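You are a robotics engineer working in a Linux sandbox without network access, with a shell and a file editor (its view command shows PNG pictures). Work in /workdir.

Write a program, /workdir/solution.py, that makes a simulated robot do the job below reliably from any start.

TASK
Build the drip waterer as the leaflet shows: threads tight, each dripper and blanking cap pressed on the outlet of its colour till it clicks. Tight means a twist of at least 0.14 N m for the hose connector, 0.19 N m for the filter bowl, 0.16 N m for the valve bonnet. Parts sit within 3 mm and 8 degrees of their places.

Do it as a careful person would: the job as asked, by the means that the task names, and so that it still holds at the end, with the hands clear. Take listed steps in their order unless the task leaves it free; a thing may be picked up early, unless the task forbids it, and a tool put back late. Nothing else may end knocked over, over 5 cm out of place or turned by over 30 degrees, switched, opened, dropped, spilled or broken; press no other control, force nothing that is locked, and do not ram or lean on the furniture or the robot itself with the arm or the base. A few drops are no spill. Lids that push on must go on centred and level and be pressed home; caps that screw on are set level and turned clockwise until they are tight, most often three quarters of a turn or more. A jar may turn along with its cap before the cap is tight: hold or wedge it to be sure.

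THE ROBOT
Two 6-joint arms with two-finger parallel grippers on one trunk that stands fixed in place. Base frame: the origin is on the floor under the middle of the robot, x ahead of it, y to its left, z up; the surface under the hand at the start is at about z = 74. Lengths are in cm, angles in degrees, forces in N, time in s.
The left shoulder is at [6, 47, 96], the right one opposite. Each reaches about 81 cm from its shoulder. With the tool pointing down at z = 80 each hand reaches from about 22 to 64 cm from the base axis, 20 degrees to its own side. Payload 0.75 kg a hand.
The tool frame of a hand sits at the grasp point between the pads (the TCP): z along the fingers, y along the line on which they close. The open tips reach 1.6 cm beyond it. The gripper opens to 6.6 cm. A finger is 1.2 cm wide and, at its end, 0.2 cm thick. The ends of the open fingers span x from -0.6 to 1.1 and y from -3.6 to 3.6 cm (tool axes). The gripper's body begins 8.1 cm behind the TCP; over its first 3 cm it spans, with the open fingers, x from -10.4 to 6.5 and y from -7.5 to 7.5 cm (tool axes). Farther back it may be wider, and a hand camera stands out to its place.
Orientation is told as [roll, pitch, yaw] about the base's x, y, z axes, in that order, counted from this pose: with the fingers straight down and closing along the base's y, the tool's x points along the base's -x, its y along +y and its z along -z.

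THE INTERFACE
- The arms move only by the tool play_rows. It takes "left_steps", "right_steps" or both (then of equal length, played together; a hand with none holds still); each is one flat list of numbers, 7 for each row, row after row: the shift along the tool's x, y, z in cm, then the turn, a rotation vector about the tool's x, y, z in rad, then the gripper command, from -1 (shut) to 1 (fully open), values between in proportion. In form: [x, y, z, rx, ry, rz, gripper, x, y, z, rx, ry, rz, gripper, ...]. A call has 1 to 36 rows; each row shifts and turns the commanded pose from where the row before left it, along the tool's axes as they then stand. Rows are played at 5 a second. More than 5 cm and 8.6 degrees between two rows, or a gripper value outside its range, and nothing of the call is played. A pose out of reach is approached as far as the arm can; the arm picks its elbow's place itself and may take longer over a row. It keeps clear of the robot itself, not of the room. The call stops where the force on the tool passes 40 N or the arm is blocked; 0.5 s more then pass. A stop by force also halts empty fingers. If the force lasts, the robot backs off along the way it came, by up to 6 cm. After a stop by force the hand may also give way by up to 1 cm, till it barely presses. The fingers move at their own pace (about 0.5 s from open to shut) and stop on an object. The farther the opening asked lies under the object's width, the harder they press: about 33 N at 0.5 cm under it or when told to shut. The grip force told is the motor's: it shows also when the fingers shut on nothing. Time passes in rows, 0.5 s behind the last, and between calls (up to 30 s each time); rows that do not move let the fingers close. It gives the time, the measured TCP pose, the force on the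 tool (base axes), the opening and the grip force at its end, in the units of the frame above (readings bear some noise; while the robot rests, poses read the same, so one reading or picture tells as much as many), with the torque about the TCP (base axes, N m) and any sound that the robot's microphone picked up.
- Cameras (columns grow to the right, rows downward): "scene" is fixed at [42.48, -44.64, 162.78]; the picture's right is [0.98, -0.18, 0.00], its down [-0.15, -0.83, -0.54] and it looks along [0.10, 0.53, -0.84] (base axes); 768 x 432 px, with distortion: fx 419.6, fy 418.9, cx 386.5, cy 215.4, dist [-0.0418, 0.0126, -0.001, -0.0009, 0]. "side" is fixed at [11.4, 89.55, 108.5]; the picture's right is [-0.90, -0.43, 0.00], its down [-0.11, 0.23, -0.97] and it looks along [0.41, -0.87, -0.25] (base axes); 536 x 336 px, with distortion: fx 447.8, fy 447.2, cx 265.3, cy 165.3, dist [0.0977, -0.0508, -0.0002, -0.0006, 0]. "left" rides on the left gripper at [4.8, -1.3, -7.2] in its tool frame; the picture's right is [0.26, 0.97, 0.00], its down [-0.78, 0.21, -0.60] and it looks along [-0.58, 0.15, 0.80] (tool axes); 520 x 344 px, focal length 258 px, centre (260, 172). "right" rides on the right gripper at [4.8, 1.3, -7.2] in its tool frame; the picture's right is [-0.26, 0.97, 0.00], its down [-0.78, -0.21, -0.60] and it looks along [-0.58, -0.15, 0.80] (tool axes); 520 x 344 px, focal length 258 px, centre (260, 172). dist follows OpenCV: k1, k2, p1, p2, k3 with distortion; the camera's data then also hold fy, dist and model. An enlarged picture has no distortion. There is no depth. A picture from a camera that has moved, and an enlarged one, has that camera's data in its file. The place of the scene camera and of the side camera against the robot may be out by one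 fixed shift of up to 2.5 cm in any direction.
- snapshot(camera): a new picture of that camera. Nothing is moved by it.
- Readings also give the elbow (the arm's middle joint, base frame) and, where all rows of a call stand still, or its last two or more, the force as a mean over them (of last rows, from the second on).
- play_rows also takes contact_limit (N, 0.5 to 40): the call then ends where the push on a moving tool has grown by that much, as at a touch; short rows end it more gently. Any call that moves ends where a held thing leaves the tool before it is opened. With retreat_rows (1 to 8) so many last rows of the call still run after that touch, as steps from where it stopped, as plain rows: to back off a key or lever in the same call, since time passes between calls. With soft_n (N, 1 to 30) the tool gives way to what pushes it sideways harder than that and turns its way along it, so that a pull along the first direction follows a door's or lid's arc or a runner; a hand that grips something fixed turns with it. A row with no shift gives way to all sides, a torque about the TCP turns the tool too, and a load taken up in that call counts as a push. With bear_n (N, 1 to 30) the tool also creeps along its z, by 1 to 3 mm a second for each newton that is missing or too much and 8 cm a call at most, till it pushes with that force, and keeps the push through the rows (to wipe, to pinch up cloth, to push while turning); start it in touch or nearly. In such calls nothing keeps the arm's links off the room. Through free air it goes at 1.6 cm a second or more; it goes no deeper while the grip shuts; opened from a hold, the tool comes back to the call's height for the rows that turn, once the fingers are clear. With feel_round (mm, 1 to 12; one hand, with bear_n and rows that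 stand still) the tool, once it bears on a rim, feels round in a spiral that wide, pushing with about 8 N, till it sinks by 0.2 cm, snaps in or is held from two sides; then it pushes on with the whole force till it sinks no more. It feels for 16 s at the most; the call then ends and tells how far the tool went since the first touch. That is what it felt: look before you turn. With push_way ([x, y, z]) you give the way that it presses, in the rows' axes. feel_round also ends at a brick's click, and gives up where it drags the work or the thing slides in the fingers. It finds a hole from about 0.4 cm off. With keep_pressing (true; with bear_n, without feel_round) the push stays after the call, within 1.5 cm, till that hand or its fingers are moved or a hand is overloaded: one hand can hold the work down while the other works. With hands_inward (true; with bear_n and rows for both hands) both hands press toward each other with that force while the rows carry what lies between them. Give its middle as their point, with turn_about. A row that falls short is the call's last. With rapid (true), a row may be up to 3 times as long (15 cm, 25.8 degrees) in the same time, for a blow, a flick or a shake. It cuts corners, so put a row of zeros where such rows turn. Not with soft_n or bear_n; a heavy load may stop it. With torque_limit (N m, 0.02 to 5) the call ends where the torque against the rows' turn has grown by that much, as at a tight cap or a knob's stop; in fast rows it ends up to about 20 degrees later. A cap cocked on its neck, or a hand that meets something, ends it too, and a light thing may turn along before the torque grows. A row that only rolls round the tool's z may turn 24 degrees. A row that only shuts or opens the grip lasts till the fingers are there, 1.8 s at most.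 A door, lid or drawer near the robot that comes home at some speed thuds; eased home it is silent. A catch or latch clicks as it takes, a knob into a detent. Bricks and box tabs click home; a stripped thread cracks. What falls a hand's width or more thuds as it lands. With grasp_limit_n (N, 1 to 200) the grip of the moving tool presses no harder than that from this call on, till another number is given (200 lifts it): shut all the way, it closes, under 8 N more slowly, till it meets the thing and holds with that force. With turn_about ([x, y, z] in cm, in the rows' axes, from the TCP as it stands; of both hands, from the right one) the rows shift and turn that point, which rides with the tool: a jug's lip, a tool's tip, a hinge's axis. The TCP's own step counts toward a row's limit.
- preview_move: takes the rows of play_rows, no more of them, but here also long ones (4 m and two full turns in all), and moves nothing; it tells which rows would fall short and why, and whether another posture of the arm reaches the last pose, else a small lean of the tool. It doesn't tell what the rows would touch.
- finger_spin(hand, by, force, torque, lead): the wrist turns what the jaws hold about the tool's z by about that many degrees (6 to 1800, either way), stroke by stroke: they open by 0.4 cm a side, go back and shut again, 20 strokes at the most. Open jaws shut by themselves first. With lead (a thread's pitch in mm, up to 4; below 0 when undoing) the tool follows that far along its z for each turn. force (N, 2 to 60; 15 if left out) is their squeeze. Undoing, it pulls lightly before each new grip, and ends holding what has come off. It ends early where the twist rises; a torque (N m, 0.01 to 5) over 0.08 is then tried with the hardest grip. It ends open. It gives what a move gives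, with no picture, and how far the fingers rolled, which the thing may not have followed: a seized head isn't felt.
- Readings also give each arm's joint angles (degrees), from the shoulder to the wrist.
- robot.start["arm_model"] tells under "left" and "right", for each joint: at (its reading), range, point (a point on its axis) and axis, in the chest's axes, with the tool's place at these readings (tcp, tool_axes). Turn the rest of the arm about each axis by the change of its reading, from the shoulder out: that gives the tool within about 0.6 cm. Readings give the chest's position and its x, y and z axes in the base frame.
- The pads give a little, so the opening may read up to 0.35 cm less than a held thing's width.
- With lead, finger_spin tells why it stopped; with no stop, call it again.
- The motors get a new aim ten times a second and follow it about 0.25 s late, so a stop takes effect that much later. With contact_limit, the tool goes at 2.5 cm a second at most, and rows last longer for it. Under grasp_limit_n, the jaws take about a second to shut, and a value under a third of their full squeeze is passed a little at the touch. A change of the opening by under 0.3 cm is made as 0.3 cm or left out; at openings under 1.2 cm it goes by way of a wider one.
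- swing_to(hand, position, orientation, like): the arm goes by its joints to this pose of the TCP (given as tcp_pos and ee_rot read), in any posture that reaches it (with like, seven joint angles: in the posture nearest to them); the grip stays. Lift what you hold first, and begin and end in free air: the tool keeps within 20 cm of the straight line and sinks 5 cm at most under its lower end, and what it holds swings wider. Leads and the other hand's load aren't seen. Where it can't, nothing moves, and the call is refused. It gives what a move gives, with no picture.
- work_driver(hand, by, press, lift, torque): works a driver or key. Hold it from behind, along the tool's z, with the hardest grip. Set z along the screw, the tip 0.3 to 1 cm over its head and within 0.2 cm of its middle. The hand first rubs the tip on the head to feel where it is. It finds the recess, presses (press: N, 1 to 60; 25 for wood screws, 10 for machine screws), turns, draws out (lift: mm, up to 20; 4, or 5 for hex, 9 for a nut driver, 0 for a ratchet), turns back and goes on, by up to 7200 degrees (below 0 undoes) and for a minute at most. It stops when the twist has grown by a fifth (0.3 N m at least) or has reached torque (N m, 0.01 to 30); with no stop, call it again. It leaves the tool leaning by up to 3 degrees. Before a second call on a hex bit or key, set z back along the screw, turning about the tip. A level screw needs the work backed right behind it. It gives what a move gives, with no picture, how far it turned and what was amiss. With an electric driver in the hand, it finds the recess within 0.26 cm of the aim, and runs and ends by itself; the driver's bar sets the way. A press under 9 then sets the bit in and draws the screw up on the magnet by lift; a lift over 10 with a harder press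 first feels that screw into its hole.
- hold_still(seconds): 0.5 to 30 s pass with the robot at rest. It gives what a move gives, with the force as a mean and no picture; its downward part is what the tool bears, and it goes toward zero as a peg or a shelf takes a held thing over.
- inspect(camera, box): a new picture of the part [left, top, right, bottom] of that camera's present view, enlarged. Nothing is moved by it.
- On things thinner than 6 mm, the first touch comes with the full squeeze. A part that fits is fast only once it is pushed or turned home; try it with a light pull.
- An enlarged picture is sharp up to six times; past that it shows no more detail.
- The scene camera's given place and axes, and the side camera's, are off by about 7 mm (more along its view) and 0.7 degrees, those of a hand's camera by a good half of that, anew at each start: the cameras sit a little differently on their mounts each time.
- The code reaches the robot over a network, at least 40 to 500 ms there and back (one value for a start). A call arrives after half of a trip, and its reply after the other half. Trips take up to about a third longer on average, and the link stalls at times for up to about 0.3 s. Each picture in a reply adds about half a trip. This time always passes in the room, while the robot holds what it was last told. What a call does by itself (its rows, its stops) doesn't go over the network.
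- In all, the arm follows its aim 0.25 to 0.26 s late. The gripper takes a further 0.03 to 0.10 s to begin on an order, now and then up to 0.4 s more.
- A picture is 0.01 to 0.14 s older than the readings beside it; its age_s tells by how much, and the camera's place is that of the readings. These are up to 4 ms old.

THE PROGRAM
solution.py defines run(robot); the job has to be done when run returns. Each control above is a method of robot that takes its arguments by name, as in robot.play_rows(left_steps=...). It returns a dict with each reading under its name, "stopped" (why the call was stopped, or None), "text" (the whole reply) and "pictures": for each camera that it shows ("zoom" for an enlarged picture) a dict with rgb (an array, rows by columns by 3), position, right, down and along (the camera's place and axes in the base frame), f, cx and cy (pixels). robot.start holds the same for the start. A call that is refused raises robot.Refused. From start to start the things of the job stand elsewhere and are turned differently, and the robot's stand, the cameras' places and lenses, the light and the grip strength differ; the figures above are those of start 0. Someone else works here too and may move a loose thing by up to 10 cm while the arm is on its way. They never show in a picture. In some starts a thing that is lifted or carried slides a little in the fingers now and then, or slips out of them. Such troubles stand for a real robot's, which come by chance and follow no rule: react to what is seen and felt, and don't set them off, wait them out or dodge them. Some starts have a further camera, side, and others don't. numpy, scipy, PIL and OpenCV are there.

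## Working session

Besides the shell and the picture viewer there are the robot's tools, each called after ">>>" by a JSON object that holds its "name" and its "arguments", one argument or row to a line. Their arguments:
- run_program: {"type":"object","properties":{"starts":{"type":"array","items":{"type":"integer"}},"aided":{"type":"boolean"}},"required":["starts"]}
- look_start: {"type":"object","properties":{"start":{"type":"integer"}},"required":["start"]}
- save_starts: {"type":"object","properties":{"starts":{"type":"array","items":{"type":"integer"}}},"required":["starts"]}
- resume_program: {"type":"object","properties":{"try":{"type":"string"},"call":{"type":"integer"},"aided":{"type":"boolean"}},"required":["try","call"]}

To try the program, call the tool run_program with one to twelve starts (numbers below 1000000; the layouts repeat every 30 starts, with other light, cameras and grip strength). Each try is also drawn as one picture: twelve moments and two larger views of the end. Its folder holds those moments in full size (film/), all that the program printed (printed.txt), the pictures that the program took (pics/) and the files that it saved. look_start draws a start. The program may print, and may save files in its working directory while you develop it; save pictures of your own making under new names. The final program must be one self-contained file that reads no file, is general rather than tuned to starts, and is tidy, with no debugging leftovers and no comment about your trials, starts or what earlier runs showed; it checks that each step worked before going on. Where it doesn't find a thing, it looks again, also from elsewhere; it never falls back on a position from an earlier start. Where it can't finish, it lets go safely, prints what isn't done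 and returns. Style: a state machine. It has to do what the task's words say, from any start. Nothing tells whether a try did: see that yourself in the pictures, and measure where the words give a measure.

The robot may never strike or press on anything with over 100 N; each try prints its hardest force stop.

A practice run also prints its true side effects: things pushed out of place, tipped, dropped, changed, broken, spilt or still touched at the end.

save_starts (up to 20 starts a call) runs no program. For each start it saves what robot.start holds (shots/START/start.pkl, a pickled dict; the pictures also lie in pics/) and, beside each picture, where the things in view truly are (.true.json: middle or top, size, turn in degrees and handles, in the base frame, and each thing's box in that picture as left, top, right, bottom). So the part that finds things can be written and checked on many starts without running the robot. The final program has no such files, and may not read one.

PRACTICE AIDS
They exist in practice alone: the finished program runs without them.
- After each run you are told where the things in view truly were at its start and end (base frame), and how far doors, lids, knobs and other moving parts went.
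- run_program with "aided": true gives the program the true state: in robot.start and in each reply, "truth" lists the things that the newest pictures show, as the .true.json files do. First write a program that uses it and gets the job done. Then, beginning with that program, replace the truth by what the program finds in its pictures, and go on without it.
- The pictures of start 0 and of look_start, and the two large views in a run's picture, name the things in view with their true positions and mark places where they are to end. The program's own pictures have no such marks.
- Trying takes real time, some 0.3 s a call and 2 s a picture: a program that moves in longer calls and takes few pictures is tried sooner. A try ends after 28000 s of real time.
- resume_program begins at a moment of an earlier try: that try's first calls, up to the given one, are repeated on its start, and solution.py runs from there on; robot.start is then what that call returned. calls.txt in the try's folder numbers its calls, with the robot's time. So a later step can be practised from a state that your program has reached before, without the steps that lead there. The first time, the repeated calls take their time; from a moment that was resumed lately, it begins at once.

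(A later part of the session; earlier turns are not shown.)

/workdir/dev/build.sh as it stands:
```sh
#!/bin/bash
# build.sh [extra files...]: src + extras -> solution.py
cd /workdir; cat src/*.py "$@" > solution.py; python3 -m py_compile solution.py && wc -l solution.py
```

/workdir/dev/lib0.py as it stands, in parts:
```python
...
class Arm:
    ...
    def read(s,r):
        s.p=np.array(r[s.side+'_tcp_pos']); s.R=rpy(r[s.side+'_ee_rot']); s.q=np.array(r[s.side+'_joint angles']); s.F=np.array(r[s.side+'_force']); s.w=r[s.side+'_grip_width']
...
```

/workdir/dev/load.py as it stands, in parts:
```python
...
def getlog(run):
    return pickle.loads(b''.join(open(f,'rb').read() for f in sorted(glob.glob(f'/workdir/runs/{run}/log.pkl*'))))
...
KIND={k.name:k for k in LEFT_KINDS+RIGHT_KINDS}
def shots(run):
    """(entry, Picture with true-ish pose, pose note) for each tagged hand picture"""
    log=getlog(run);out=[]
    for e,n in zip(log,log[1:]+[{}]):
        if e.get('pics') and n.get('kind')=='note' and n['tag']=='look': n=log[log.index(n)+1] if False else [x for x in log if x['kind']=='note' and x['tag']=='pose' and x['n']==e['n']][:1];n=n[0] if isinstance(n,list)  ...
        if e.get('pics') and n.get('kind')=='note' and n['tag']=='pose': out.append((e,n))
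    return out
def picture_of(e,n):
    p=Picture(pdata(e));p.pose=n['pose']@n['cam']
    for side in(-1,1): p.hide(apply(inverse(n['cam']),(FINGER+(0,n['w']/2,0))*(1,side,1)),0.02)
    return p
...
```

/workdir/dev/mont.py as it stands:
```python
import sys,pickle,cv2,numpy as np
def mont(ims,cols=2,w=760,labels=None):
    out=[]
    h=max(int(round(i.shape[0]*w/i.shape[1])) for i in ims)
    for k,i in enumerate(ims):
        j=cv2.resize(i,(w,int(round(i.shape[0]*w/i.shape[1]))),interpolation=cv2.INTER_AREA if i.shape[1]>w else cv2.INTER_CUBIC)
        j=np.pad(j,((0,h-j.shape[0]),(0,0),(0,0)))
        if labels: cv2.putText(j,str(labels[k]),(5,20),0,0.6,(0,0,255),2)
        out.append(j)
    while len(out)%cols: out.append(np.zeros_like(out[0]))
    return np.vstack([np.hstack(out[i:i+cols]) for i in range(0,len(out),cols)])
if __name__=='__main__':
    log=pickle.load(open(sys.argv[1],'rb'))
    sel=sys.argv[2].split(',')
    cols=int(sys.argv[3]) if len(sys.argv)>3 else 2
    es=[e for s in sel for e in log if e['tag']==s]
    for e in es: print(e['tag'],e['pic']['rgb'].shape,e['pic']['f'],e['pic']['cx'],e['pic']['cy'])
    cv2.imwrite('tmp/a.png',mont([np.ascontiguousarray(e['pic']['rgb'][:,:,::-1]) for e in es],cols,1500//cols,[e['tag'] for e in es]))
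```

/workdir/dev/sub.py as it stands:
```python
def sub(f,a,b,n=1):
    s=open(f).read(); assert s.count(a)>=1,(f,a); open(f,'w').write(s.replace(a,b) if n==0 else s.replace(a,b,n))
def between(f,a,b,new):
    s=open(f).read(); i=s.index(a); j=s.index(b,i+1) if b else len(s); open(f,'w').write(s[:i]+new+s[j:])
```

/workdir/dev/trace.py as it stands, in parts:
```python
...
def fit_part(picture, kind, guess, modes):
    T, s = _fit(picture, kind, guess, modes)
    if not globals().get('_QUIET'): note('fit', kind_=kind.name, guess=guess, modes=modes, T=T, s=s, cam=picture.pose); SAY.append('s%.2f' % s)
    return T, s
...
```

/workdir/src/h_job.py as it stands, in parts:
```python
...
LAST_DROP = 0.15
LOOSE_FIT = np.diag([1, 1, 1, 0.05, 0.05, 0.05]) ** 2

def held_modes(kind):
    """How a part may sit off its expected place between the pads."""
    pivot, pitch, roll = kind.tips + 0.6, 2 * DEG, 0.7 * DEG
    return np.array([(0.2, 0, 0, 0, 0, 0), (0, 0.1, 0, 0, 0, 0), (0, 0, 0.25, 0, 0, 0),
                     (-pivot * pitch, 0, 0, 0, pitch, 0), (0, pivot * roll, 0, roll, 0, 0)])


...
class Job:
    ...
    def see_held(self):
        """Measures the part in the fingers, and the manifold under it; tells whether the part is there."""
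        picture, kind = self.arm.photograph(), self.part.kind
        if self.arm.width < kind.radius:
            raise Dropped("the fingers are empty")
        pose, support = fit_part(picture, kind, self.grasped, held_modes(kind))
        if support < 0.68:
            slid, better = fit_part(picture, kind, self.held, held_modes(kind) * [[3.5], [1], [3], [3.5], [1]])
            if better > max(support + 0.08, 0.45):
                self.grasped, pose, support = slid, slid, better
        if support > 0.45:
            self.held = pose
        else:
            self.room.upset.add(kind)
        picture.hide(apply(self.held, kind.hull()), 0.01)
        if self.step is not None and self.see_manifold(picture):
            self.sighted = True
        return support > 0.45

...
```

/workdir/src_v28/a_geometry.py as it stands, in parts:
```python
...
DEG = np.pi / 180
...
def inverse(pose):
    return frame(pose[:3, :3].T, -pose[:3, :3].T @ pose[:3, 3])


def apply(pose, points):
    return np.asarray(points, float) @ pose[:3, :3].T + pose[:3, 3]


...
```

```bash
cd /workdir; cat dev/fits.py; cat dev/load.py; cat dev/harness.py; cat dev/trace.py; cat dev/sub.py
```

```text
# fits.py RUN calls  : overlays of the last fit for each picture, whole picture or crop
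exec(open('/workdir/dev/load.py').read())
def fit_views(run,ns,half=None,whole=False):
    log=getlog(run);ims=[];labels=[]
    for e,n in shots(run):
        if e['n'] not in ns: continue
        p=picture_of(e,n);fs=[x for x in log if x['kind']=='note' and x['tag']=='fit' and x['n']==e['n']]
        if whole or not fs:
            im=bgr(p,1,0.8);M=inverse(p.pose)@n['M'];cyl=[(s[:2],r,s[2]+t) for k,s in n['mounted'] for r,_,t,_ in KIND[k].layers()]
            pts=LINE_POINTS[unblocked(LINE_POINTS,inverse(M)[:3,3],cyl)];px=p.project(apply(M,pts));dots(im,px[p.shows(px)],(0,0,255),r=.6)
            cs,_=cv2.findContours(p.hidden,cv2.RETR_LIST,cv2.CHAIN_APPROX_SIMPLE);cv2.drawContours(im,cs,-1,(255,0,0),1)
        else:
            f=max(fs,key=lambda x:x['s']);im=overlay(p,KIND[f['kind_']],f['T'],half=half)
        ims.append(im);labels.append(f"{e['n']} {e['tag']}")
    return ims,labels
if __name__=='__main__':
    ims=[];labels=[];whole='w' in sys.argv
    a=[x for x in sys.argv[1:] if x!='w']
    for run,sel in zip(a[::2],a[1::2]):
        ns=[]
        for p in sel.split(','):
            q=p.split('-');ns+=list(range(int(q[0]),int(q[-1])+1))
        i,l=fit_views(run,ns,3.2,whole);ims+=i;labels+=l
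    save(ims,3 if whole else 4,520 if whole else 390,labels)
import glob,pickle,sys,time
import numpy as np
np.set_printoptions(precision=2,suppress=True,linewidth=220)
for _f in sorted(glob.glob('/workdir/src/*.py')): exec(compile(open(_f).read(),_f,'exec'))
sys.path.insert(0,'/workdir/dev')
from mont import mont
def manT(truth):
    m=[t for t in truth if t['name']=='drip manifold'][0]
    return on_table(m['centre'][0],m['centre'][1],m['yaw']*DEG)
def dots(im,px,col,k=1,r=1):
    for p in np.reshape(px,(-1,2)):
        if np.all(np.abs(p)<5000): cv2.circle(im,tuple(np.int32(np.round(((p+.5)*k-.5)*8))),int(r*8),col,-1,cv2.LINE_AA,3)
def bgr(p,k=1,g=1):
    im=cv2.resize(p.rgb[:,:,::-1],None,fx=k,fy=k,interpolation=cv2.INTER_CUBIC)
    return np.ascontiguousarray((255*(im/255.)**g).astype(np.uint8))
def plot(series,w=500,h=330,title=''):
    im=np.full((h,w,3),255,np.uint8);A=np.vstack([np.c_[x,y] for x,y in series]);lo,hi=A.min(0),A.max(0);lo,hi=lo-.05*(hi-lo)-1e-9,hi+.05*(hi-lo)+1e-9
    P=lambda a:np.c_[(a[:,0]-lo[0])/(hi[0]-lo[0])*w,(hi[1]-a[:,1])/(hi[1]-lo[1])*h]
    o=P(np.zeros((1,2)))[0].clip(-9,5000).astype(int);cv2.line(im,(o[0],0),(o[0],h),(200,200,200));cv2.line(im,(0,o[1]),(w,o[1]),(200,200,200))
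    cols=[(255,0,0),(0,160,0),(0,0,255),(200,0,200),(0,160,200),(200,160,0),(0,0,0),(120,120,120)]
    for k,(x,y) in enumerate(series): dots(im,P(np.c_[x,y]),cols[k%8],r=2)
    cv2.putText(im,f'{title} x[{lo[0]:.2f},{hi[0]:.2f}] y[{lo[1]:.2f},{hi[1]:.2f}]',(3,14),0,.45,(0,0,0));cv2.rectangle(im,(0,0),(w-1,h-1),(0,0,0));return im
def getlog(run):
    return pickle.loads(b''.join(open(f,'rb').read() for f in sorted(glob.glob(f'/workdir/runs/{run}/log.pkl*'))))
def pdata(e):
    p=list(e['pics'].values())[0];return {**p,'rgb':cv2.imdecode(p['rgb'],1)}
def readT(r,side): return frame(Rotation.from_euler('xyz',r[side+'_ee_rot'],degrees=True).as_matrix()@TOOL_DOWN,r[side+'_tcp_pos'])
SH={'left':np.array([6,47,96.]),'right':np.array([6,-47,96.])}
def save(ims,cols=3,w=500,labels=None,name='a'): cv2.imwrite(f'/workdir/tmp/{name}.png',mont(ims,cols,w,labels))
import base64,zlib,io
class _U(pickle.Unpickler):
    def persistent_load(s,i): return None if i=='spy' else KIND[i[5:]] if i.startswith('kind:') else globals()[i]
def unblob(e): return _U(io.BytesIO(zlib.decompress(base64.b64decode(e['blob'])))).load()
import json
def layout(n):
    T={}
    for f in glob.glob(f'/workdir/shots/{n%30}/pics/*.true.json'):
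        d=json.load(open(f))
        for t in (d if isinstance(d,list) else d.get('things',d.get('truth'))): T[(t['name'],round(t['centre'][0]),round(t['centre'][1]))]=t
    return list(T.values())
KIND={k.name:k for k in LEFT_KINDS+RIGHT_KINDS}
def shots(run):
    """(entry, Picture with true-ish pose, pose note) for each tagged hand picture"""
    log=getlog(run);out=[]
    for e,n in zip(log,log[1:]+[{}]):
        if e.get('pics') and n.get('kind')=='note' and n['tag']=='look': n=log[log.index(n)+1] if False else [x for x in log if x['kind']=='note' and x['tag']=='pose' and x['n']==e['n']][:1];n=n[0] if isinstance(n,list) and n else (n or {})
        if e.get('pics') and n.get('kind')=='note' and n['tag']=='pose': out.append((e,n))
    return out
def picture_of(e,n):
    p=Picture(pdata(e));p.pose=n['pose']@n['cam']
    for side in(-1,1): p.hide(apply(inverse(n['cam']),(FINGER+(0,n['w']/2,0))*(1,side,1)),0.02)
    return p
def overlay(p,kind,pose,size=390,marks=True,half=None):
    c=apply(pose,[0,0,kind.height/2]);u=p.project(c);h=(half or np.hypot(kind.radius,kind.height/2)*1.15)*p.f/c[2];k=size/(2*h)
    A=np.array([[k,0,size/2-k*u[0]],[0,k,size/2-k*u[1]]]);im=cv2.warpAffine(p.rgb[:,:,::-1],A,(size,size),flags=cv2.INTER_CUBIC)
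    pts,_=visible_edges(p,kind,pose);dots(im,p.project(apply(pose,pts))@A[:,:2].T+A[:,2],(255,0,255),r=1)
    return im

# ================================================================ DEV HARNESS
import pickle, time, traceback
np.set_printoptions(precision=2, suppress=True, linewidth=220)
LOG = []
def note(tag, **kw): LOG.append(dict(kind='note', tag=tag, n=SPY.count, **kw))
def extra(r): return [l for l in r['text'].split('\n') if not l.startswith(('left_','right_','chest','time','left joints','right joints'))]
class Spy:
    def __init__(s, robot):
        s.r = robot; s.start = robot.start; s.Refused = robot.Refused; s.count = 0; s.truth = robot.start.get('truth'); s.tag=''; s.time=0
    def __getattr__(s, name):
        f = getattr(s.r, name)
        def call(**kw):
            r = f(**kw); s.count += 1; s.time=r.get('time_s',s.time)
            if r.get('truth'): s.truth = r['truth']
            pics = {k: {**p, 'rgb': cv2.imencode('.png', np.ascontiguousarray(p['rgb']))[1]} for k, p in (r.get('pictures') or {}).items()}
            LOG.append(dict(kind=name, n=s.count, tag=s.tag, kw={k: v for k, v in kw.items()}, r={k: v for k, v in r.items() if k != 'pictures'}, pics=pics))
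            return r
        return call
def manT(truth):
    m = [t for t in truth if t['name'] == 'drip manifold'][0]
    return on_table(m['centre'][0], m['centre'][1], m['yaw'] * DEG)
def thing(name, truth=None):
    return [t for t in (truth or SPY.truth) if t['name'] == name]
def zoom_on(cam, X, half, tag):
    c = cams()[cam]; d = np.array(X, float) - c['position']; z = d @ c['along']
    u = c['cx'] + c['f'] * (d @ c['right']) / z; v = c['cy'] + c['f'] * (d @ c['down']) / z; h = half * c['f'] / z
    H, W = c['rgb'].shape[:2]; u = np.clip(u, h * 1.6, W - h * 1.6); v = np.clip(v, h, H - h)
    SPY.tag = tag; r = SPY.inspect(camera=cam, box=[int(u - 1.6 * h), int(v - h), int(u + 1.6 * h), int(v + h)]); SPY.tag = ''
    return r
def run(robot):
    global SPY
    SPY = Spy(robot)
    try: main(SPY)
    except Exception: traceback.print_exc()
    finally:
        b = pickle.dumps(LOG); M = 35000000
        for k in range(0, len(b), M): open('log.pkl' + ('.%d' % (k // M) if k else ''), 'wb').write(b[k:k + M])
import base64, zlib, io
class _P(pickle.Pickler):
    def persistent_id(s, o):
        if o is SPY: return 'spy'
        if isinstance(o, Kind): return 'kind:' + o.name
        if isinstance(o, type) and globals().get(o.__name__) is o and o.__module__ == Spy.__module__: return o.__name__
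class _U(pickle.Unpickler):
    def persistent_load(s, i): return SPY if i == 'spy' else [k for k in LEFT_KINDS + RIGHT_KINDS if k.name == i[5:]][0] if i.startswith('kind:') else globals()[i]
def checkpoint(tag, obj):
    b = io.BytesIO(); _P(b).dump(obj); LOG.append(dict(kind='check', tag=tag, n=SPY.count, blob=base64.b64encode(zlib.compress(b.getvalue())).decode(), truth=SPY.truth, cams=cams()))
def cams(): return globals().get('CAMS') or {k: {**p, 'rgb': np.zeros(p['rgb'].shape[:2] + (0,))} for k, p in SPY.start['pictures'].items()}
def restore():
    SPY.count = RESUME['n']; SPY.truth = pickle.loads(RESUME['truth']); globals()['CAMS'] = pickle.loads(RESUME['cams'])
    return _U(io.BytesIO(zlib.decompress(base64.b64decode(RESUME['blob'])))).load()
# ---- tracing
def _where(job, name):
    ts = [t for t in (SPY.truth or []) if t['name'] == name]
    return ts
def P(*a):
    with open('trace.txt', 'a') as f: print('%4d %3d' % (SPY.time, SPY.count), *a, file=f)
    if str(a[0]) in ('!!', 'LYING'): print('%d' % SPY.count, ' '.join(map(str, a))[:110], flush=True)
def _wrap_state(name):
    f = getattr(Job, name)
    def g(self):
        SPY.tag = name + ' ' + (self.part.kind.name if self.part else ''); SPY.job = self
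        if name in CHECK: checkpoint(SPY.tag, (self, name))
        try: nxt = f(self)
        except (Dropped, Obstructed, GiveUp, SPY.Refused) as e: P('!!', SPY.tag, type(e).__name__, str(e)[:110]); raise
        info = ''
        if name == 'choose' and nxt.__name__ == 'approach': info = '%s -> %s tilt %d az %d at %s' % (self.part.kind.name, 'seat' if self.step else self.spot[:2], angle_between(self.grip[:3, 2], -UP) / DEG + .5, wrap(heading(self.place[:, 0]) - self.arm_for(self.part.kind).bearing(self.place[:3, 3])) / DEG, self.place[:2, 3])
        if name == 'take' and self.held is not None: info = 'w %.2f held-plan %s' % (self.arm.width, (self.grip @ self.arm.camera @ self.held)[:3, 3])
        if name in ('align', 'insert') and self.held is not None and self.step: H = self.grip @ self.arm.camera @ self.held; info = 'foot %s inhand %s %s F %s' % (self.foot() - np.append(self.step.seat[:2], self.step.rest), H[:3, 3], (H[:2, 2] / DEG).round(1), self.arm.force.round())
        if name == 'calibrate': SAY.append([s.kind.name[:3] for s in sorted(self.steps[6:], key=lambda s: (-s.seat[1], s.seat[0]))])
        if name in ('relocate', 'calibrate'): info = 'M %s %.1f lack %.1f' % (self.room.manifold[:2, 3], heading(self.room.manifold[:, 0]) / DEG, reach_lacking(self.room.manifold, self.arms, [s.seat for s in self.steps]))
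        P(name, '>', nxt.__name__ if nxt else None, info, *SAY); SAY.clear()
        if STOP(self, name): return None
        return nxt
    g.__name__ = name; setattr(Job, name, g)
SAY = []; CHECK = ('choose', 'align', 'insert', 'press', 'screw', 'check', 'after_drop', 'after_bump'); STOP = lambda job, name: False
for _n in 'calibrate survey examine look_again choose pull relocate approach take set_down carry align look_wider insert press screw check recheck after_drop after_bump finish'.split() + globals().get('MORE_STATES', []):
    if hasattr(Job, _n): _wrap_state(_n)
_photo = Arm.photograph
def _photograph(self, box=None):
    p = _photo(self, box); note('pose', side=self.side, pose=self.pose, cam=self.camera, w=self.width, M=SPY.job.room.manifold, mounted=[(k.name, s) for k, s in SPY.job.room.mounted]); return p
Arm.photograph = _photograph
_fit = fit_part
def fit_part(picture, kind, guess, modes):
    T, s = _fit(picture, kind, guess, modes)
    if not globals().get('_QUIET'): note('fit', kind_=kind.name, guess=guess, modes=modes, T=T, s=s, cam=picture.pose); SAY.append('s%.2f' % s)
    return T, s
_fm = fit_manifold
def fit_manifold(*a, **k):
    r = _fm(*a, **k); SAY.append('m%d/%d' % r[2:]); return r
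_settle = Arm.settle
def _st(self, goal, point=(0, 0, 0), **k):
    n = SPY.count; _settle(self, goal, point, **k); SAY.append('set%d:%.2f' % (SPY.count - n, norm(self.miss(goal, point)[:2])))
Arm.settle = _st
_bear = Arm.bear
def _b(self, f):
    try: _bear(self, f)
    finally: SAY.append('F%d/%d%s' % (self.force[2], norm(self.force[:2]), '*' * self.snapped))
Arm.bear = _b
_comb = Arm.comb
def _c(self, point, level, width):
    n = SPY.count; f0 = SPY.job.foot() - SPY.job.step.seat; _comb(self, point, level, width); f1 = SPY.job.foot() - SPY.job.step.seat
    R = rot_z(heading(SPY.job.room.manifold[:, 0]) - self.bearing(self.pose[:3, 3])); SAY.append('comb%d %s>%s' % (SPY.count - n - 1, R @ f0, R @ f1))
Arm.comb = _c
_push = Arm.push
def _p(self, *a, **k):
    r = _push(self, *a, **k)
    if k.get('roll', 0) > 0: SAY.append('%s%.2f' % ('|' if 'torque_limit' in k else '', self.twist) + ('' if r else '!'))
    return r
Arm.push = _p
_ss = Job.see_seated
def _s2(self, *a):
    r = _ss(self, *a); SAY.append('seen %s' % r); return r
Job.see_seated = _s2
_upd = Room.update
def _u(self, view):
    n = len(SAY); r = _upd(self, view); del SAY[n:]
    SAY.extend('%s%s@%d,%d:%.2f' % ('+' if p in self.loose else '-', p.kind.name.replace('dripper', '').split()[-1], *p.middle[:2], p.score) for p in r); SAY.append('/'); return r
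Room.update = _u
_parts = TableView.parts
def _pp(self):
    globals()['_QUIET'] = True
    try: return _parts(self)
    finally: globals()['_QUIET'] = False
TableView.parts = _pp
_fp = fit_posture
def fit_posture(pictures, part):
    globals()['_QUIET'] = True
    try: T, s = _fp(pictures, part)
    finally: globals()['_QUIET'] = False
    SAY.append('%s %d views s%.2f tilt %d h%d at %s truth %s' % (part.kind.name, len(pictures), s, angle_between(T[:3, 2], UP) / DEG + .5, heading(T[:, 2]) / DEG, apply(T, part.kind.height / 2 * UP), [(t['centre'], t['tilt']) for t in (SPY.truth or []) if t['name'] == part.kind.name]))
    note('posture', kind_=part.kind.name, pose=part.pose, T=T, s=s); return T, s
def main(robot):
    if 'RESUME' in globals():
        job, name = restore(); job.arm.update({**job.arm.reply}); state = getattr(job, name); job.calibrate, first = (lambda: (job.__dict__.pop('calibrate'), state)[1]), 0
        SPY.job = job; job.run()
    else: job = SPY.job = Job(robot); job.run()
    print('left:', len(job.steps), {k: v for k, v in job.counts.items() if isinstance(k, str)})
def sub(f,a,b,n=1):
    s=open(f).read(); assert s.count(a)>=1,(f,a); open(f,'w').write(s.replace(a,b) if n==0 else s.replace(a,b,n))
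def between(f,a,b,new):
    s=open(f).read(); i=s.index(a); j=s.index(b,i+1) if b else len(s); open(f,'w').write(s[:i]+new+s[j:])
```

```bash
cd /workdir; cat src/e_arm.py
```

```text
# ---------------------------------------------------------------- the arms

UPPER_ARM, FOREARM, HAND = np.array([5.955, 0.0, 30.0]), 30.0, 19.98
JOINT_LOW = np.array([-165, -95, 30, -100, 12, -168]) * DEG
JOINT_HIGH = np.array([165, 69.3, 165, 100, 120, 168]) * DEG
AIM_LOW = np.array([-174.5, -103.5, 14, -180, -104.5, -174.5]) * DEG
AIM_HIGH = np.array([174.5, 69.9, 177.5, 180, 125.5, 174.5]) * DEG
FULL_OPENING, FULL_SQUEEZE = 6.6, 200
TRAVEL_Z, COMB_PITCH = TABLE + 19, 0.11
STIFFNESS = np.array([250, 500, 330, 120, 160, 60]) / DEG
BACK_OFF = np.array([0.6, -2.8, -1.5, 0.8, 1.8, 1.0]) * DEG
# Corners of a finger in the tool's frame; y counts outward from its pad.
FINGER = np.array([(0.4, 0, 1.6), (-0.4, 0, 1.6), (0.4, 0.25, 1.6), (1.6, 0, -2.5), (1.6, 2.6, -2.5),
                   (-1, 0, -4), (-1, 4, -4), (1.5, 0, -5.5), (1.5, 4, -5.5), (-3, 0, -7.5), (-3, 4, -7.5)])


def chain(shoulder, q):
    """The tool's pose, and a point and the axis of each joint."""
    r1 = rot_z(q[0])
    r2 = r1 @ rot_y(q[1])
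    r3 = r2 @ rot_y(q[2])
    r4 = r3 @ rot_z(q[3])
    r5 = r4 @ rot_y(q[4])
    elbow = shoulder + r2 @ UPPER_ARM
    wrist = elbow + FOREARM * r3[:, 2]
    return (frame(r5 @ rot_z(q[5]), wrist + HAND * r5[:, 2]),
            np.array([shoulder, shoulder, elbow, wrist, wrist, wrist]),
            np.array([r1[:, 2], r1[:, 1], r1[:, 1], r3[:, 2], r4[:, 1], r5[:, 2]]))


def forward(shoulder, q):
    return chain(shoulder, q)[0]


def rows_between(shoulder, path):
    """The tool's shift and turn from each set of joint angles to the next."""
    poses = [forward(shoulder, q) for q in path]
    return np.array([pose_step(inverse(a) @ b) for a, b in zip(poses, poses[1:])])


def backward(shoulder, pose):
    """The elbow-up joint angles for a tool pose; the arm is stretched where it falls short."""
    wrist = pose[:3, 3] - HAND * pose[:3, 2] - shoulder
    upper, crook = norm(UPPER_ARM), np.arctan2(UPPER_ARM[0], UPPER_ARM[2])
    bend = np.arccos(np.clip((wrist @ wrist - upper ** 2 - FOREARM ** 2) / (2 * upper * FOREARM), -1, 1))
    lean = np.arctan2(norm(wrist[:2]), wrist[2]) - np.arctan2(FOREARM * np.sin(bend), upper + FOREARM * np.cos(bend))
    m = (rot_z(heading(wrist)) @ rot_y(lean + bend)).T @ pose[:3, :3]
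    return np.array([heading(wrist), lean - crook, bend + crook, np.arctan2(m[1, 2], m[0, 2]),
                     np.arccos(np.clip(m[2, 2], -1, 1)), np.arctan2(m[2, 1], -m[2, 0])])


def tool_pose(position, yaw, tilt=0.0, spin=0.0):
    """Fingers down, leaning by tilt so that they point toward yaw, then spun about their axis."""
    return frame(rot_z(yaw) @ rot_y(-tilt) @ rot_z(spin) @ TOOL_DOWN, position)


def usual_lag(q, way):
    """How far friction and weight keep the joints behind their aims after a move that way."""
    load = 5.4 * np.sin(q[1] + 0.2) + 4.1 * np.sin(q[1] + q[2])
    rising = np.array([0.17, 1.3 - 0.18 * load, 0.5, 0.1, 0.25, 0.25])
    falling = np.array([-0.17, -0.2 - 0.26 * load, -0.5, -0.1, -0.35, -0.25])
    return np.where(way > 0, rising, falling) * DEG


def deflection(shoulder, q, force):
    """How far the joints' aims have to lead for the tool to exert the force."""
    pose, points, axes = chain(shoulder, q)
    return np.cross(axes, pose[:3, 3] - points) @ force / STIFFNESS


class Dropped(Exception):
    """The held thing has left the fingers."""


class Obstructed(Exception):
    """A move was stopped by force, or fell short."""


class Arm:
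    """One arm.  Its poses are true ones: the readings corrected by the joint offsets found for it."""

    def __init__(self, robot, side):
        start = robot.start
        self.robot, self.side = robot, side
        self.sign = 1 if side == "left" else -1
        self.shoulder = np.array(start["chest position"]) + start["arm_model"][side]["point"][1]
        self.base, self.offsets, self.mount = self.shoulder, np.zeros(6), np.eye(4)
        self.opening, self.squeeze, self.snapped = FULL_OPENING, FULL_SQUEEZE, False
        self.update(start)
        self.camera_place = inverse(self.reading) @ Picture(start["pictures"][side]).pose
        self.resume(0.75 * DEG)

    def update(self, reply):
        angles = Rotation.from_euler("xyz", reply[self.side + "_ee_rot"], degrees=True)
        self.reading = frame(angles.as_matrix() @ TOOL_DOWN, reply[self.side + "_tcp_pos"])
        self.joints = backward(self.shoulder, self.reading)
        self.width = reply[self.side + "_grip_width"]
        self.force = np.array(reply[self.side + "_force"])
        self.twist = reply[self.side + "_ft_torque"][2]
        self.reply = reply

    @property
    def pose(self):
        return forward(self.base, self.joints + self.offsets)

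    @property
    def camera(self):
        """The hand camera's pose in the tool's frame."""
        return self.camera_place @ self.mount

    def joints_for(self, pose):
        return backward(self.base, pose) - self.offsets

    def reaches(self, pose):
        q = self.joints_for(pose)
        return bool(np.all((q > JOINT_LOW) & (q < JOINT_HIGH)))

    def bearing(self, position):
        return heading(np.asarray(position)[:2] - self.shoulder[:2])

    def raised(self, pose, level):
        """The pose lifted to the level, and drawn in as far as the arm needs to reach it there."""
        pose = shifted(pose, max(level - pose[2, 3], 0) * UP)
        inward = unit((self.shoulder - pose[:3, 3]) * (1, 1, 0))
        for _ in range(80):
            if self.joints_for(pose)[2] > JOINT_LOW[2]:
                break
            pose = shifted(pose, 0.25 * inward)
        return pose

    def column(self, pose):
        """Joint angles from the pose up to the height of travel."""
        levels = np.linspace(pose[2, 3], max(TRAVEL_Z, pose[2, 3]), int(max(TRAVEL_Z - pose[2, 3], 0) / 1.7) + 2)
        return [self.joints_for(self.raised(pose, level)) for level in levels]

    def play(self, aims, **options):
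        """Plays one row for each set of joint aims; tells whether it got through without meeting a given limit."""
        grip, aims = 2 * self.opening / FULL_OPENING - 1, np.clip(aims, AIM_LOW, AIM_HIGH)
        for first in range(0, len(aims), 36):
            path = [self.aim] + list(aims[first:first + 36])
            rows = np.ravel([[*step, grip] for step in rows_between(self.shoulder, path)]).tolist()
            self.update(self.robot.play_rows(**{self.side + "_steps": rows}, grasp_limit_n=self.squeeze, **options))
            self.listen(self.reply)
            stop = self.reply["stopped"] or ("out of reach" if "out of reach" in self.reply["text"] else None)
            if stop:
                self.resume()
                if "torque grew" in stop:
                    return False
                raise (Dropped if "left the tool" in stop else Obstructed)(stop)
            self.aim, self.lag = path[-1], path[-1] - self.joints
        return True

    def listen(self, reply):
        self.snapped |= "snap" in reply["text"] or "click" in reply["text"]

    def resume(self, sag=0.0):
        """Takes up the aim again after the robot has ended or steered a move by itself."""
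        self.aim = self.joints - (0, sag, 0, 0, 0, 0)
        self.lag, self.way = self.aim - self.joints, np.zeros(6)

    def follow(self, path):
        """Moves through the joint angles of the path, with the aims leading by the joints' friction."""
        lag, last, way, aims = self.aim - self.joints, self.joints, self.way.copy(), []
        ahead = list(path[1:]) + [path[-1]]
        for q, following in zip(path, ahead):
            change = following - last
            turned = (np.abs(change) > 0.25 * DEG) & (np.sign(change) != way)
            way = np.where(turned, np.sign(change), way)
            lag = np.where(turned, usual_lag(q, way), lag + usual_lag(q, way) - usual_lag(last, way))
            aims.append(q + lag)
            last = q
        self.way = way
        self.play(self.divided(aims))

    def divided(self, aims):
        """The aims, with more put between those that lie too far apart for one row."""
        rows, last = [], self.aim
        for aim in aims:
            for count in itertools.count(1):
                between = [last + (aim - last) * k / count for k in range(count + 1)]
                steps = rows_between(self.shoulder, between)
                if np.all(np.linalg.norm(steps.reshape(-1, 2, 3), axis=2) < (4.6, 8.2 * DEG)):
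                    break
            rows += between[1:]
            last = aim
        return rows

    def swing(self, goal):
        """Moves joint by joint to the pose, easing in and out, and no lower than both ends."""
        change, floor = self.joints_for(goal) - self.joints, min(goal[2, 3], self.pose[2, 3])
        rows = max(norm(goal[:3, 3] - self.pose[:3, 3]) / 3.0, np.abs(change / (1, 1, 1, 1, 1, 1.3)).max() / (5.5 * DEG))
        shares = np.linspace(0, 1, int(rows) + 3)[1:]
        path = [self.joints + share * change for share in 0.5 * shares + 0.25 * (1 - np.cos(np.pi * shares))]
        poses = [forward(self.base, q + self.offsets) for q in path]
        self.way = np.zeros(6)
        self.follow([q if pose[2, 3] > floor - 1 else self.joints_for(self.raised(pose, floor - 1))
                     for q, pose in zip(path, poses)])
        doubt = self.joints + usual_lag(self.joints, change) - self.aim
        self.aim = self.aim + np.where(np.abs(change) > 4 * DEG, doubt - np.clip(doubt, -0.3 * DEG, 0.3 * DEG), 0)

    def rise(self):
        if self.pose[2, 3] < TRAVEL_Z - 2:
            self.follow(self.column(self.pose)[1:])

    def travel(self, goal):
        """Moves to the pose over everything that stands on the table."""
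        self.rise()
        self.swing(self.raised(goal, TRAVEL_Z))
        if goal[2, 3] < TRAVEL_Z:
            self.follow(self.column(goal)[-2::-1])

    def park(self):
        self.travel(tool_pose((25, 37 * self.sign, 108), 0))

    def slide(self, *goals):
        """Moves along straight lines through the poses."""
        start, poses = self.pose, []
        for goal in goals:
            shift, twist = goal[:3, 3] - start[:3, 3], turn_vector(goal[:3, :3] @ start[:3, :3].T)
            count = int(max(norm(shift) / 1.5, norm(twist) / (5 * DEG))) + 1
            poses += [frame(turn(twist * k / count) @ start[:3, :3], start[:3, 3] + shift * k / count)
                      for k in range(1, count + 1)]
            start = goal
        self.follow([self.joints_for(pose) for pose in poses])

    def lift(self, height):
        goal, self.way = self.raised(self.pose, self.pose[2, 3] + height), np.zeros(6)
        self.slide(goal)
        for _ in range(3):
            if self.pose[2, 3] < goal[2, 3] - 0.3:
                self.push((goal - self.pose)[:3, 3], 0.5)

    def unload(self):
        """Stops pushing on whatever the tool touches."""
        self.ease(self.joints + (usual_lag(self.joints, 1) + usual_lag(self.joints, -1)) / 2)

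    def miss(self, goal, point):
        """The shift and turn (base axes) that a point of the tool still lacks."""
        pose = self.pose
        return np.concatenate([apply(goal, point) - apply(pose, point), turn_vector(goal[:3, :3] @ pose[:3, :3].T)])

    def push(self, shift, step=0.3, roll=0.0, roll_step=20 * DEG, **options):
        """Shifts the aim along a straight line, as it stands: friction and contact forces stay as they are."""
        pose, count = self.pose, int(max(norm(shift) / step, abs(roll) / roll_step)) + 1
        lag = self.aim - self.joints
        aims = [self.joints_for(shifted(pose, np.multiply(shift, k / count))) + lag for k in range(1, count + 1)]
        return self.play([aim + (0, 0, 0, 0, 0, roll * (k + 1) / count) for k, aim in enumerate(aims)], **options)

    def sink_to(self, level):
        """Lowers the tool till it stands at the level."""
        self.push((level - self.pose[2, 3] + 0.1) * UP, 0.45)
        for _ in range(3):
            if self.pose[2, 3] > level + 0.08:
                self.push(max(level - self.pose[2, 3], -0.25) * UP)

    def feel_down(self, level):
        """Lowers the tool in small steps to the level, or till it rests lightly on something."""
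        aimed = self.pose[2, 3]
        while level + 0.05 < self.pose[2, 3] < aimed + 0.3:
            aimed -= 0.17
            self.push(-0.17 * UP)

    def press_home(self, point):
        """Presses down ever harder till there is a click, and keeps the point from straying."""
        start = apply(self.pose, point)
        for _ in range(16):
            if not self.snapped:
                astray = (apply(self.pose, point) - start) * (1, 1, 0)
                self.bear(-unit(astray) * min(30 * norm(astray), 4) - (4.5 if self.force[2] < 29 else 0) * UP)
        if not self.snapped:
            self.bear(-14 * UP)

    def bear(self, force):
        """Adds to the force that the tool exerts on what it touches."""
        self.ease(self.aim + deflection(self.shoulder, self.joints, np.asarray(force, float)))

    def ease(self, aim):
        self.play(self.divided([self.aim + (aim - self.aim) * share for share in (0.35, 0.7, 1, 1, 1)]))

    def drag(self, shift):
        """Pulls what the fingers hold across the table."""
        start, way = self.pose[:3, 3], unit(shift)
        self.unload()
        self.bear(12 * way + 14 * UP)
        for _ in range(int(norm(shift)) + 6):
            gone = self.pose[:3, 3] - start
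            if gone @ way > norm(shift) - 0.3:
                break
            astray = gone - (gone @ way) * way
            self.push(min(1.8, norm(shift) - gone @ way) * way - np.clip(0.6 * astray, -0.7, 0.7), 0.5)
        self.unload()

    def settle(self, goal, point=(0, 0, 0), across=0.05, height=0.2, tries=8):
        """Brings a point of the tool to where the goal puts it, coming from above each time.

        The joints stick and slip, so each try backs off and comes in from the same side."""
        limits = np.array([across, across, height, 0.6 * DEG, 0.6 * DEG, 2 * DEG])
        target, self.way = self.joints_for(goal), -np.sign(BACK_OFF)
        lag = usual_lag(target, self.way)
        for attempt in range(tries):
            self.play(self.divided([target + lag + share * BACK_OFF for share in (1, 1, 0.7, 0.45, 0.25, 0.1, 0, 0, 0)]))
            miss = self.miss(goal, point) / limits
            if max(norm(miss[:2]), abs(miss[2]), norm(miss[3:5]) / 1.5) < 1 + 0.15 * attempt:
                break
            lag = lag + np.clip(target - self.joints, -DEG, DEG) * (1.0, 0.7, 0.5)[min(attempt, 2)]

    def comb(self, point, level, width):
        """Rests a point lightly on what is under it, and combs outward till it sinks below the level.

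        The wrist does the sweeping, as it has the least friction."""
        pose, pivots, axes = chain(self.base, self.joints + self.offsets)
        place, used = apply(pose, point), np.eye(6)[[1, 3, 4]]
        rates, out = used @ np.cross(axes, place - pivots), unit((place - self.shoulder) * (1, 1, 0))
        outward, sideways = np.linalg.solve(rates.T, np.transpose([out, np.cross(UP, out)])).T @ used
        start = self.aim + used[0] * (level - 0.25 - place[2]) / rates[0, 2]
        self.ease(start)
        for sweep in range(int(np.ceil(2 * width / COMB_PITCH))):
            if apply(self.pose, point)[2] > level:
                self.play([start + outward * COMB_PITCH * (sweep + t) + sideways * (width + 0.08) * np.sin(2 * np.pi * t)
                           for t in np.arange(1, 11) / 10])

    def set_fingers(self, opening, squeeze=None):
        self.opening = float(np.clip(opening, 0, FULL_OPENING))
        self.squeeze = squeeze or self.squeeze
        self.play([self.aim] * 2)

    def photograph(self, box=None):
        """A picture of the hand's camera, or of a part of its view, with the fingers masked."""
        self.play([self.aim])
        if box is None:
            reply, name = self.robot.snapshot(camera=self.side), self.side
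        else:
            reply, name = self.robot.inspect(camera=self.side, box=box), "zoom"
        picture = Picture(reply["pictures"][name])
        self.listen(reply)
        self.reading = picture.pose @ inverse(self.camera_place)
        self.joints = backward(self.shoulder, self.reading)
        picture.pose = self.pose @ self.camera
        for side in (-1, 1):
            corners = (FINGER + (0, self.width / 2, 0)) * (1, side, 1)
            picture.hide(apply(inverse(self.camera), corners), 0.02)
        return picture
```

```bash
cd /workdir; cat > tmp/slid.py <<'EOF'
exec(open('/workdir/dev/load.py').read())
import os
for run in sorted(os.listdir('runs')):
    if run[:3] not in ('026','027','028','032'): continue
    try: log=getlog(run)
    except Exception as e: continue
    fits=[x for x in log if x['kind']=='note' and x['tag']=='fit']
    for a,b in zip(fits,fits[1:]):
        if abs(b['modes'][0][0]-0.7)<1e-6 and b['modes'].shape==(5,6) and a['n']==b['n']:
            acc=b['s']>max(a['s']+0.08,0.45)
            d=inverse(b['guess'])@b['T'];k=KIND[b['kind_']]
            piv=apply(d,(0,0,k.tips+0.6))-(0,0,k.tips+0.6)
            if acc: print(run,b['n'],b['kind_'],'%.2f->%.2f'%(a['s'],b['s']),'pivot shift',piv,'tilt',(d[:2,2]/DEG).round())
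    del log,fits
EOF
python3 tmp/slid.py | head -70
```

```text
027_start48 156 valve spring 0.67->0.78 pivot shift [ 0.13  0.01 -0.15] tilt [ 3. -0.]
032_start122 202 filter screen 0.58->0.70 pivot shift [ 0.02  0.01 -0.03] tilt [-0. -0.]
032_start122 248 filter screen 0.58->0.71 pivot shift [0.11 0.   0.17] tilt [10.  0.]
032_start128 335 valve spring 0.64->0.89 pivot shift [ 0.36 -0.01  1.69] tilt [-5. -0.]
032_start139 155 filter screen 0.62->0.71 pivot shift [-0.04  0.07  0.04] tilt [-0. -0.]
032_start139 359 valve spring 0.63->0.72 pivot shift [ 0.26 -0.04 -0.21] tilt [-3.  0.]
032_start140 494 hose connector 0.47->0.84 pivot shift [-0.12 -0.    0.1 ] tilt [-14.   0.]
032_start142 148 filter screen 0.63->0.72 pivot shift [-0. -0.  0.] tilt [-0.  0.]
032_start143 375 valve piston 0.51->0.69 pivot shift [ 0.18 -0.03  0.05] tilt [-11.   0.]
032_start51 408 valve piston 0.55->0.64 pivot shift [ 0.36  0.04 -0.21] tilt [-10.   0.]
032_start51 526 valve spring 0.65->0.80 pivot shift [ 0.02 -0.02 -0.04] tilt [-2.  0.]
```

```bash
cd /workdir; cat > tmp/e.py <<'EOF'
exec(open('dev/sub.py').read())
f='src/h_job.py'
between(f,"        if support < 0.68:\n","        if support > 0.45:\n            self.held = pose","""        for enough, widths in SLIPS:
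            if support < enough:
                slid, better = fit_part(picture, kind, self.held, held_modes(kind) * np.transpose([widths]))
                if better > max(support + 0.08, 0.45) and (inverse(self.held) @ slid)[2, 3] < 0.7:
                    self.grasped, pose, support = slid, slid, better
""")
sub(f,"LOOSE_FIT = np.diag","""# Where a held part fits less well than this, it may have tipped or slid down: its modes are widened by so much.
SLIPS = [(0.68, (1.5, 1, 1.2, 4, 1)), (0.58, (3.5, 1, 3, 3.5, 1))]
LOOSE_FIT = np.diag""")
EOF
python3 tmp/e.py; cat > tmp/slid2.py <<'EOF'
exec(open('/workdir/dev/load.py').read())
for run,ns in [('032_start128',[335]),('032_start122',[248]),('032_start140',[494]),('032_start143',[375]),('032_start51',[408,526]),('032_start139',[359])]:
    log=getlog(run)
    for e,n in shots(run):
        if e['n'] not in ns: continue
        p=picture_of(e,n);fs=[x for x in log if x['kind']=='note' and x['tag']=='fit' and x['n']==e['n']]
        b=fs[1];k=KIND[b['kind_']]
        for en,w in SLIPS:
            T,s=fit_part(p,k,b['guess'],held_modes(k)*np.transpose([w]));d=inverse(b['guess'])@T
            print(run,e['n'],k.name,'%.2f->%.2f'%(fs[0]['s'],s),apply(d,(0,0,k.tips+0.6))-(0,0,k.tips+0.6),(d[:2,2]/DEG).round())
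EOF
python3 tmp/slid2.py
```

```text
032_start128 335 valve spring 0.64->0.66 [-0.13  0.04 -0.02] [-8. -0.]
032_start128 335 valve spring 0.64->0.89 [ 0.36 -0.01  1.69] [-5. -0.]
032_start122 248 filter screen 0.58->0.69 [0.11 0.   0.17] [10.  0.]
032_start122 248 filter screen 0.58->0.71 [0.11 0.   0.17] [10.  0.]
032_start140 494 hose connector 0.47->0.84 [-0.12 -0.    0.09] [-14.   0.]
032_start140 494 hose connector 0.47->0.84 [-0.12 -0.    0.1 ] [-14.   0.]
032_start143 375 valve piston 0.51->0.69 [ 0.15 -0.03  0.06] [-12.   0.]
032_start143 375 valve piston 0.51->0.69 [ 0.18 -0.03  0.05] [-11.   0.]
032_start51 408 valve piston 0.55->0.62 [0.19 0.   0.02] [-12.   0.]
032_start51 408 valve piston 0.55->0.64 [ 0.36  0.04 -0.21] [-10.   0.]
032_start51 526 valve spring 0.65->0.86 [-0.   -0.02 -0.01] [-2.  0.]
032_start51 526 valve spring 0.65->0.80 [ 0.02 -0.02 -0.04] [-2.  0.]
032_start139 359 valve spring 0.63->0.63 [0.   0.03 0.08] [0. 0.]
032_start139 359 valve spring 0.63->0.72 [ 0.26 -0.04 -0.21] [-3.  0.]
```

```bash
cd /workdir; dev/build.sh dev/harness.py dev/trace.py; df -h /workdir | tail -1; du -sh runs
```

```text
2338 solution.py
/dev/vda        252G  4.2G   78G   6% /
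1.9G	runs
```

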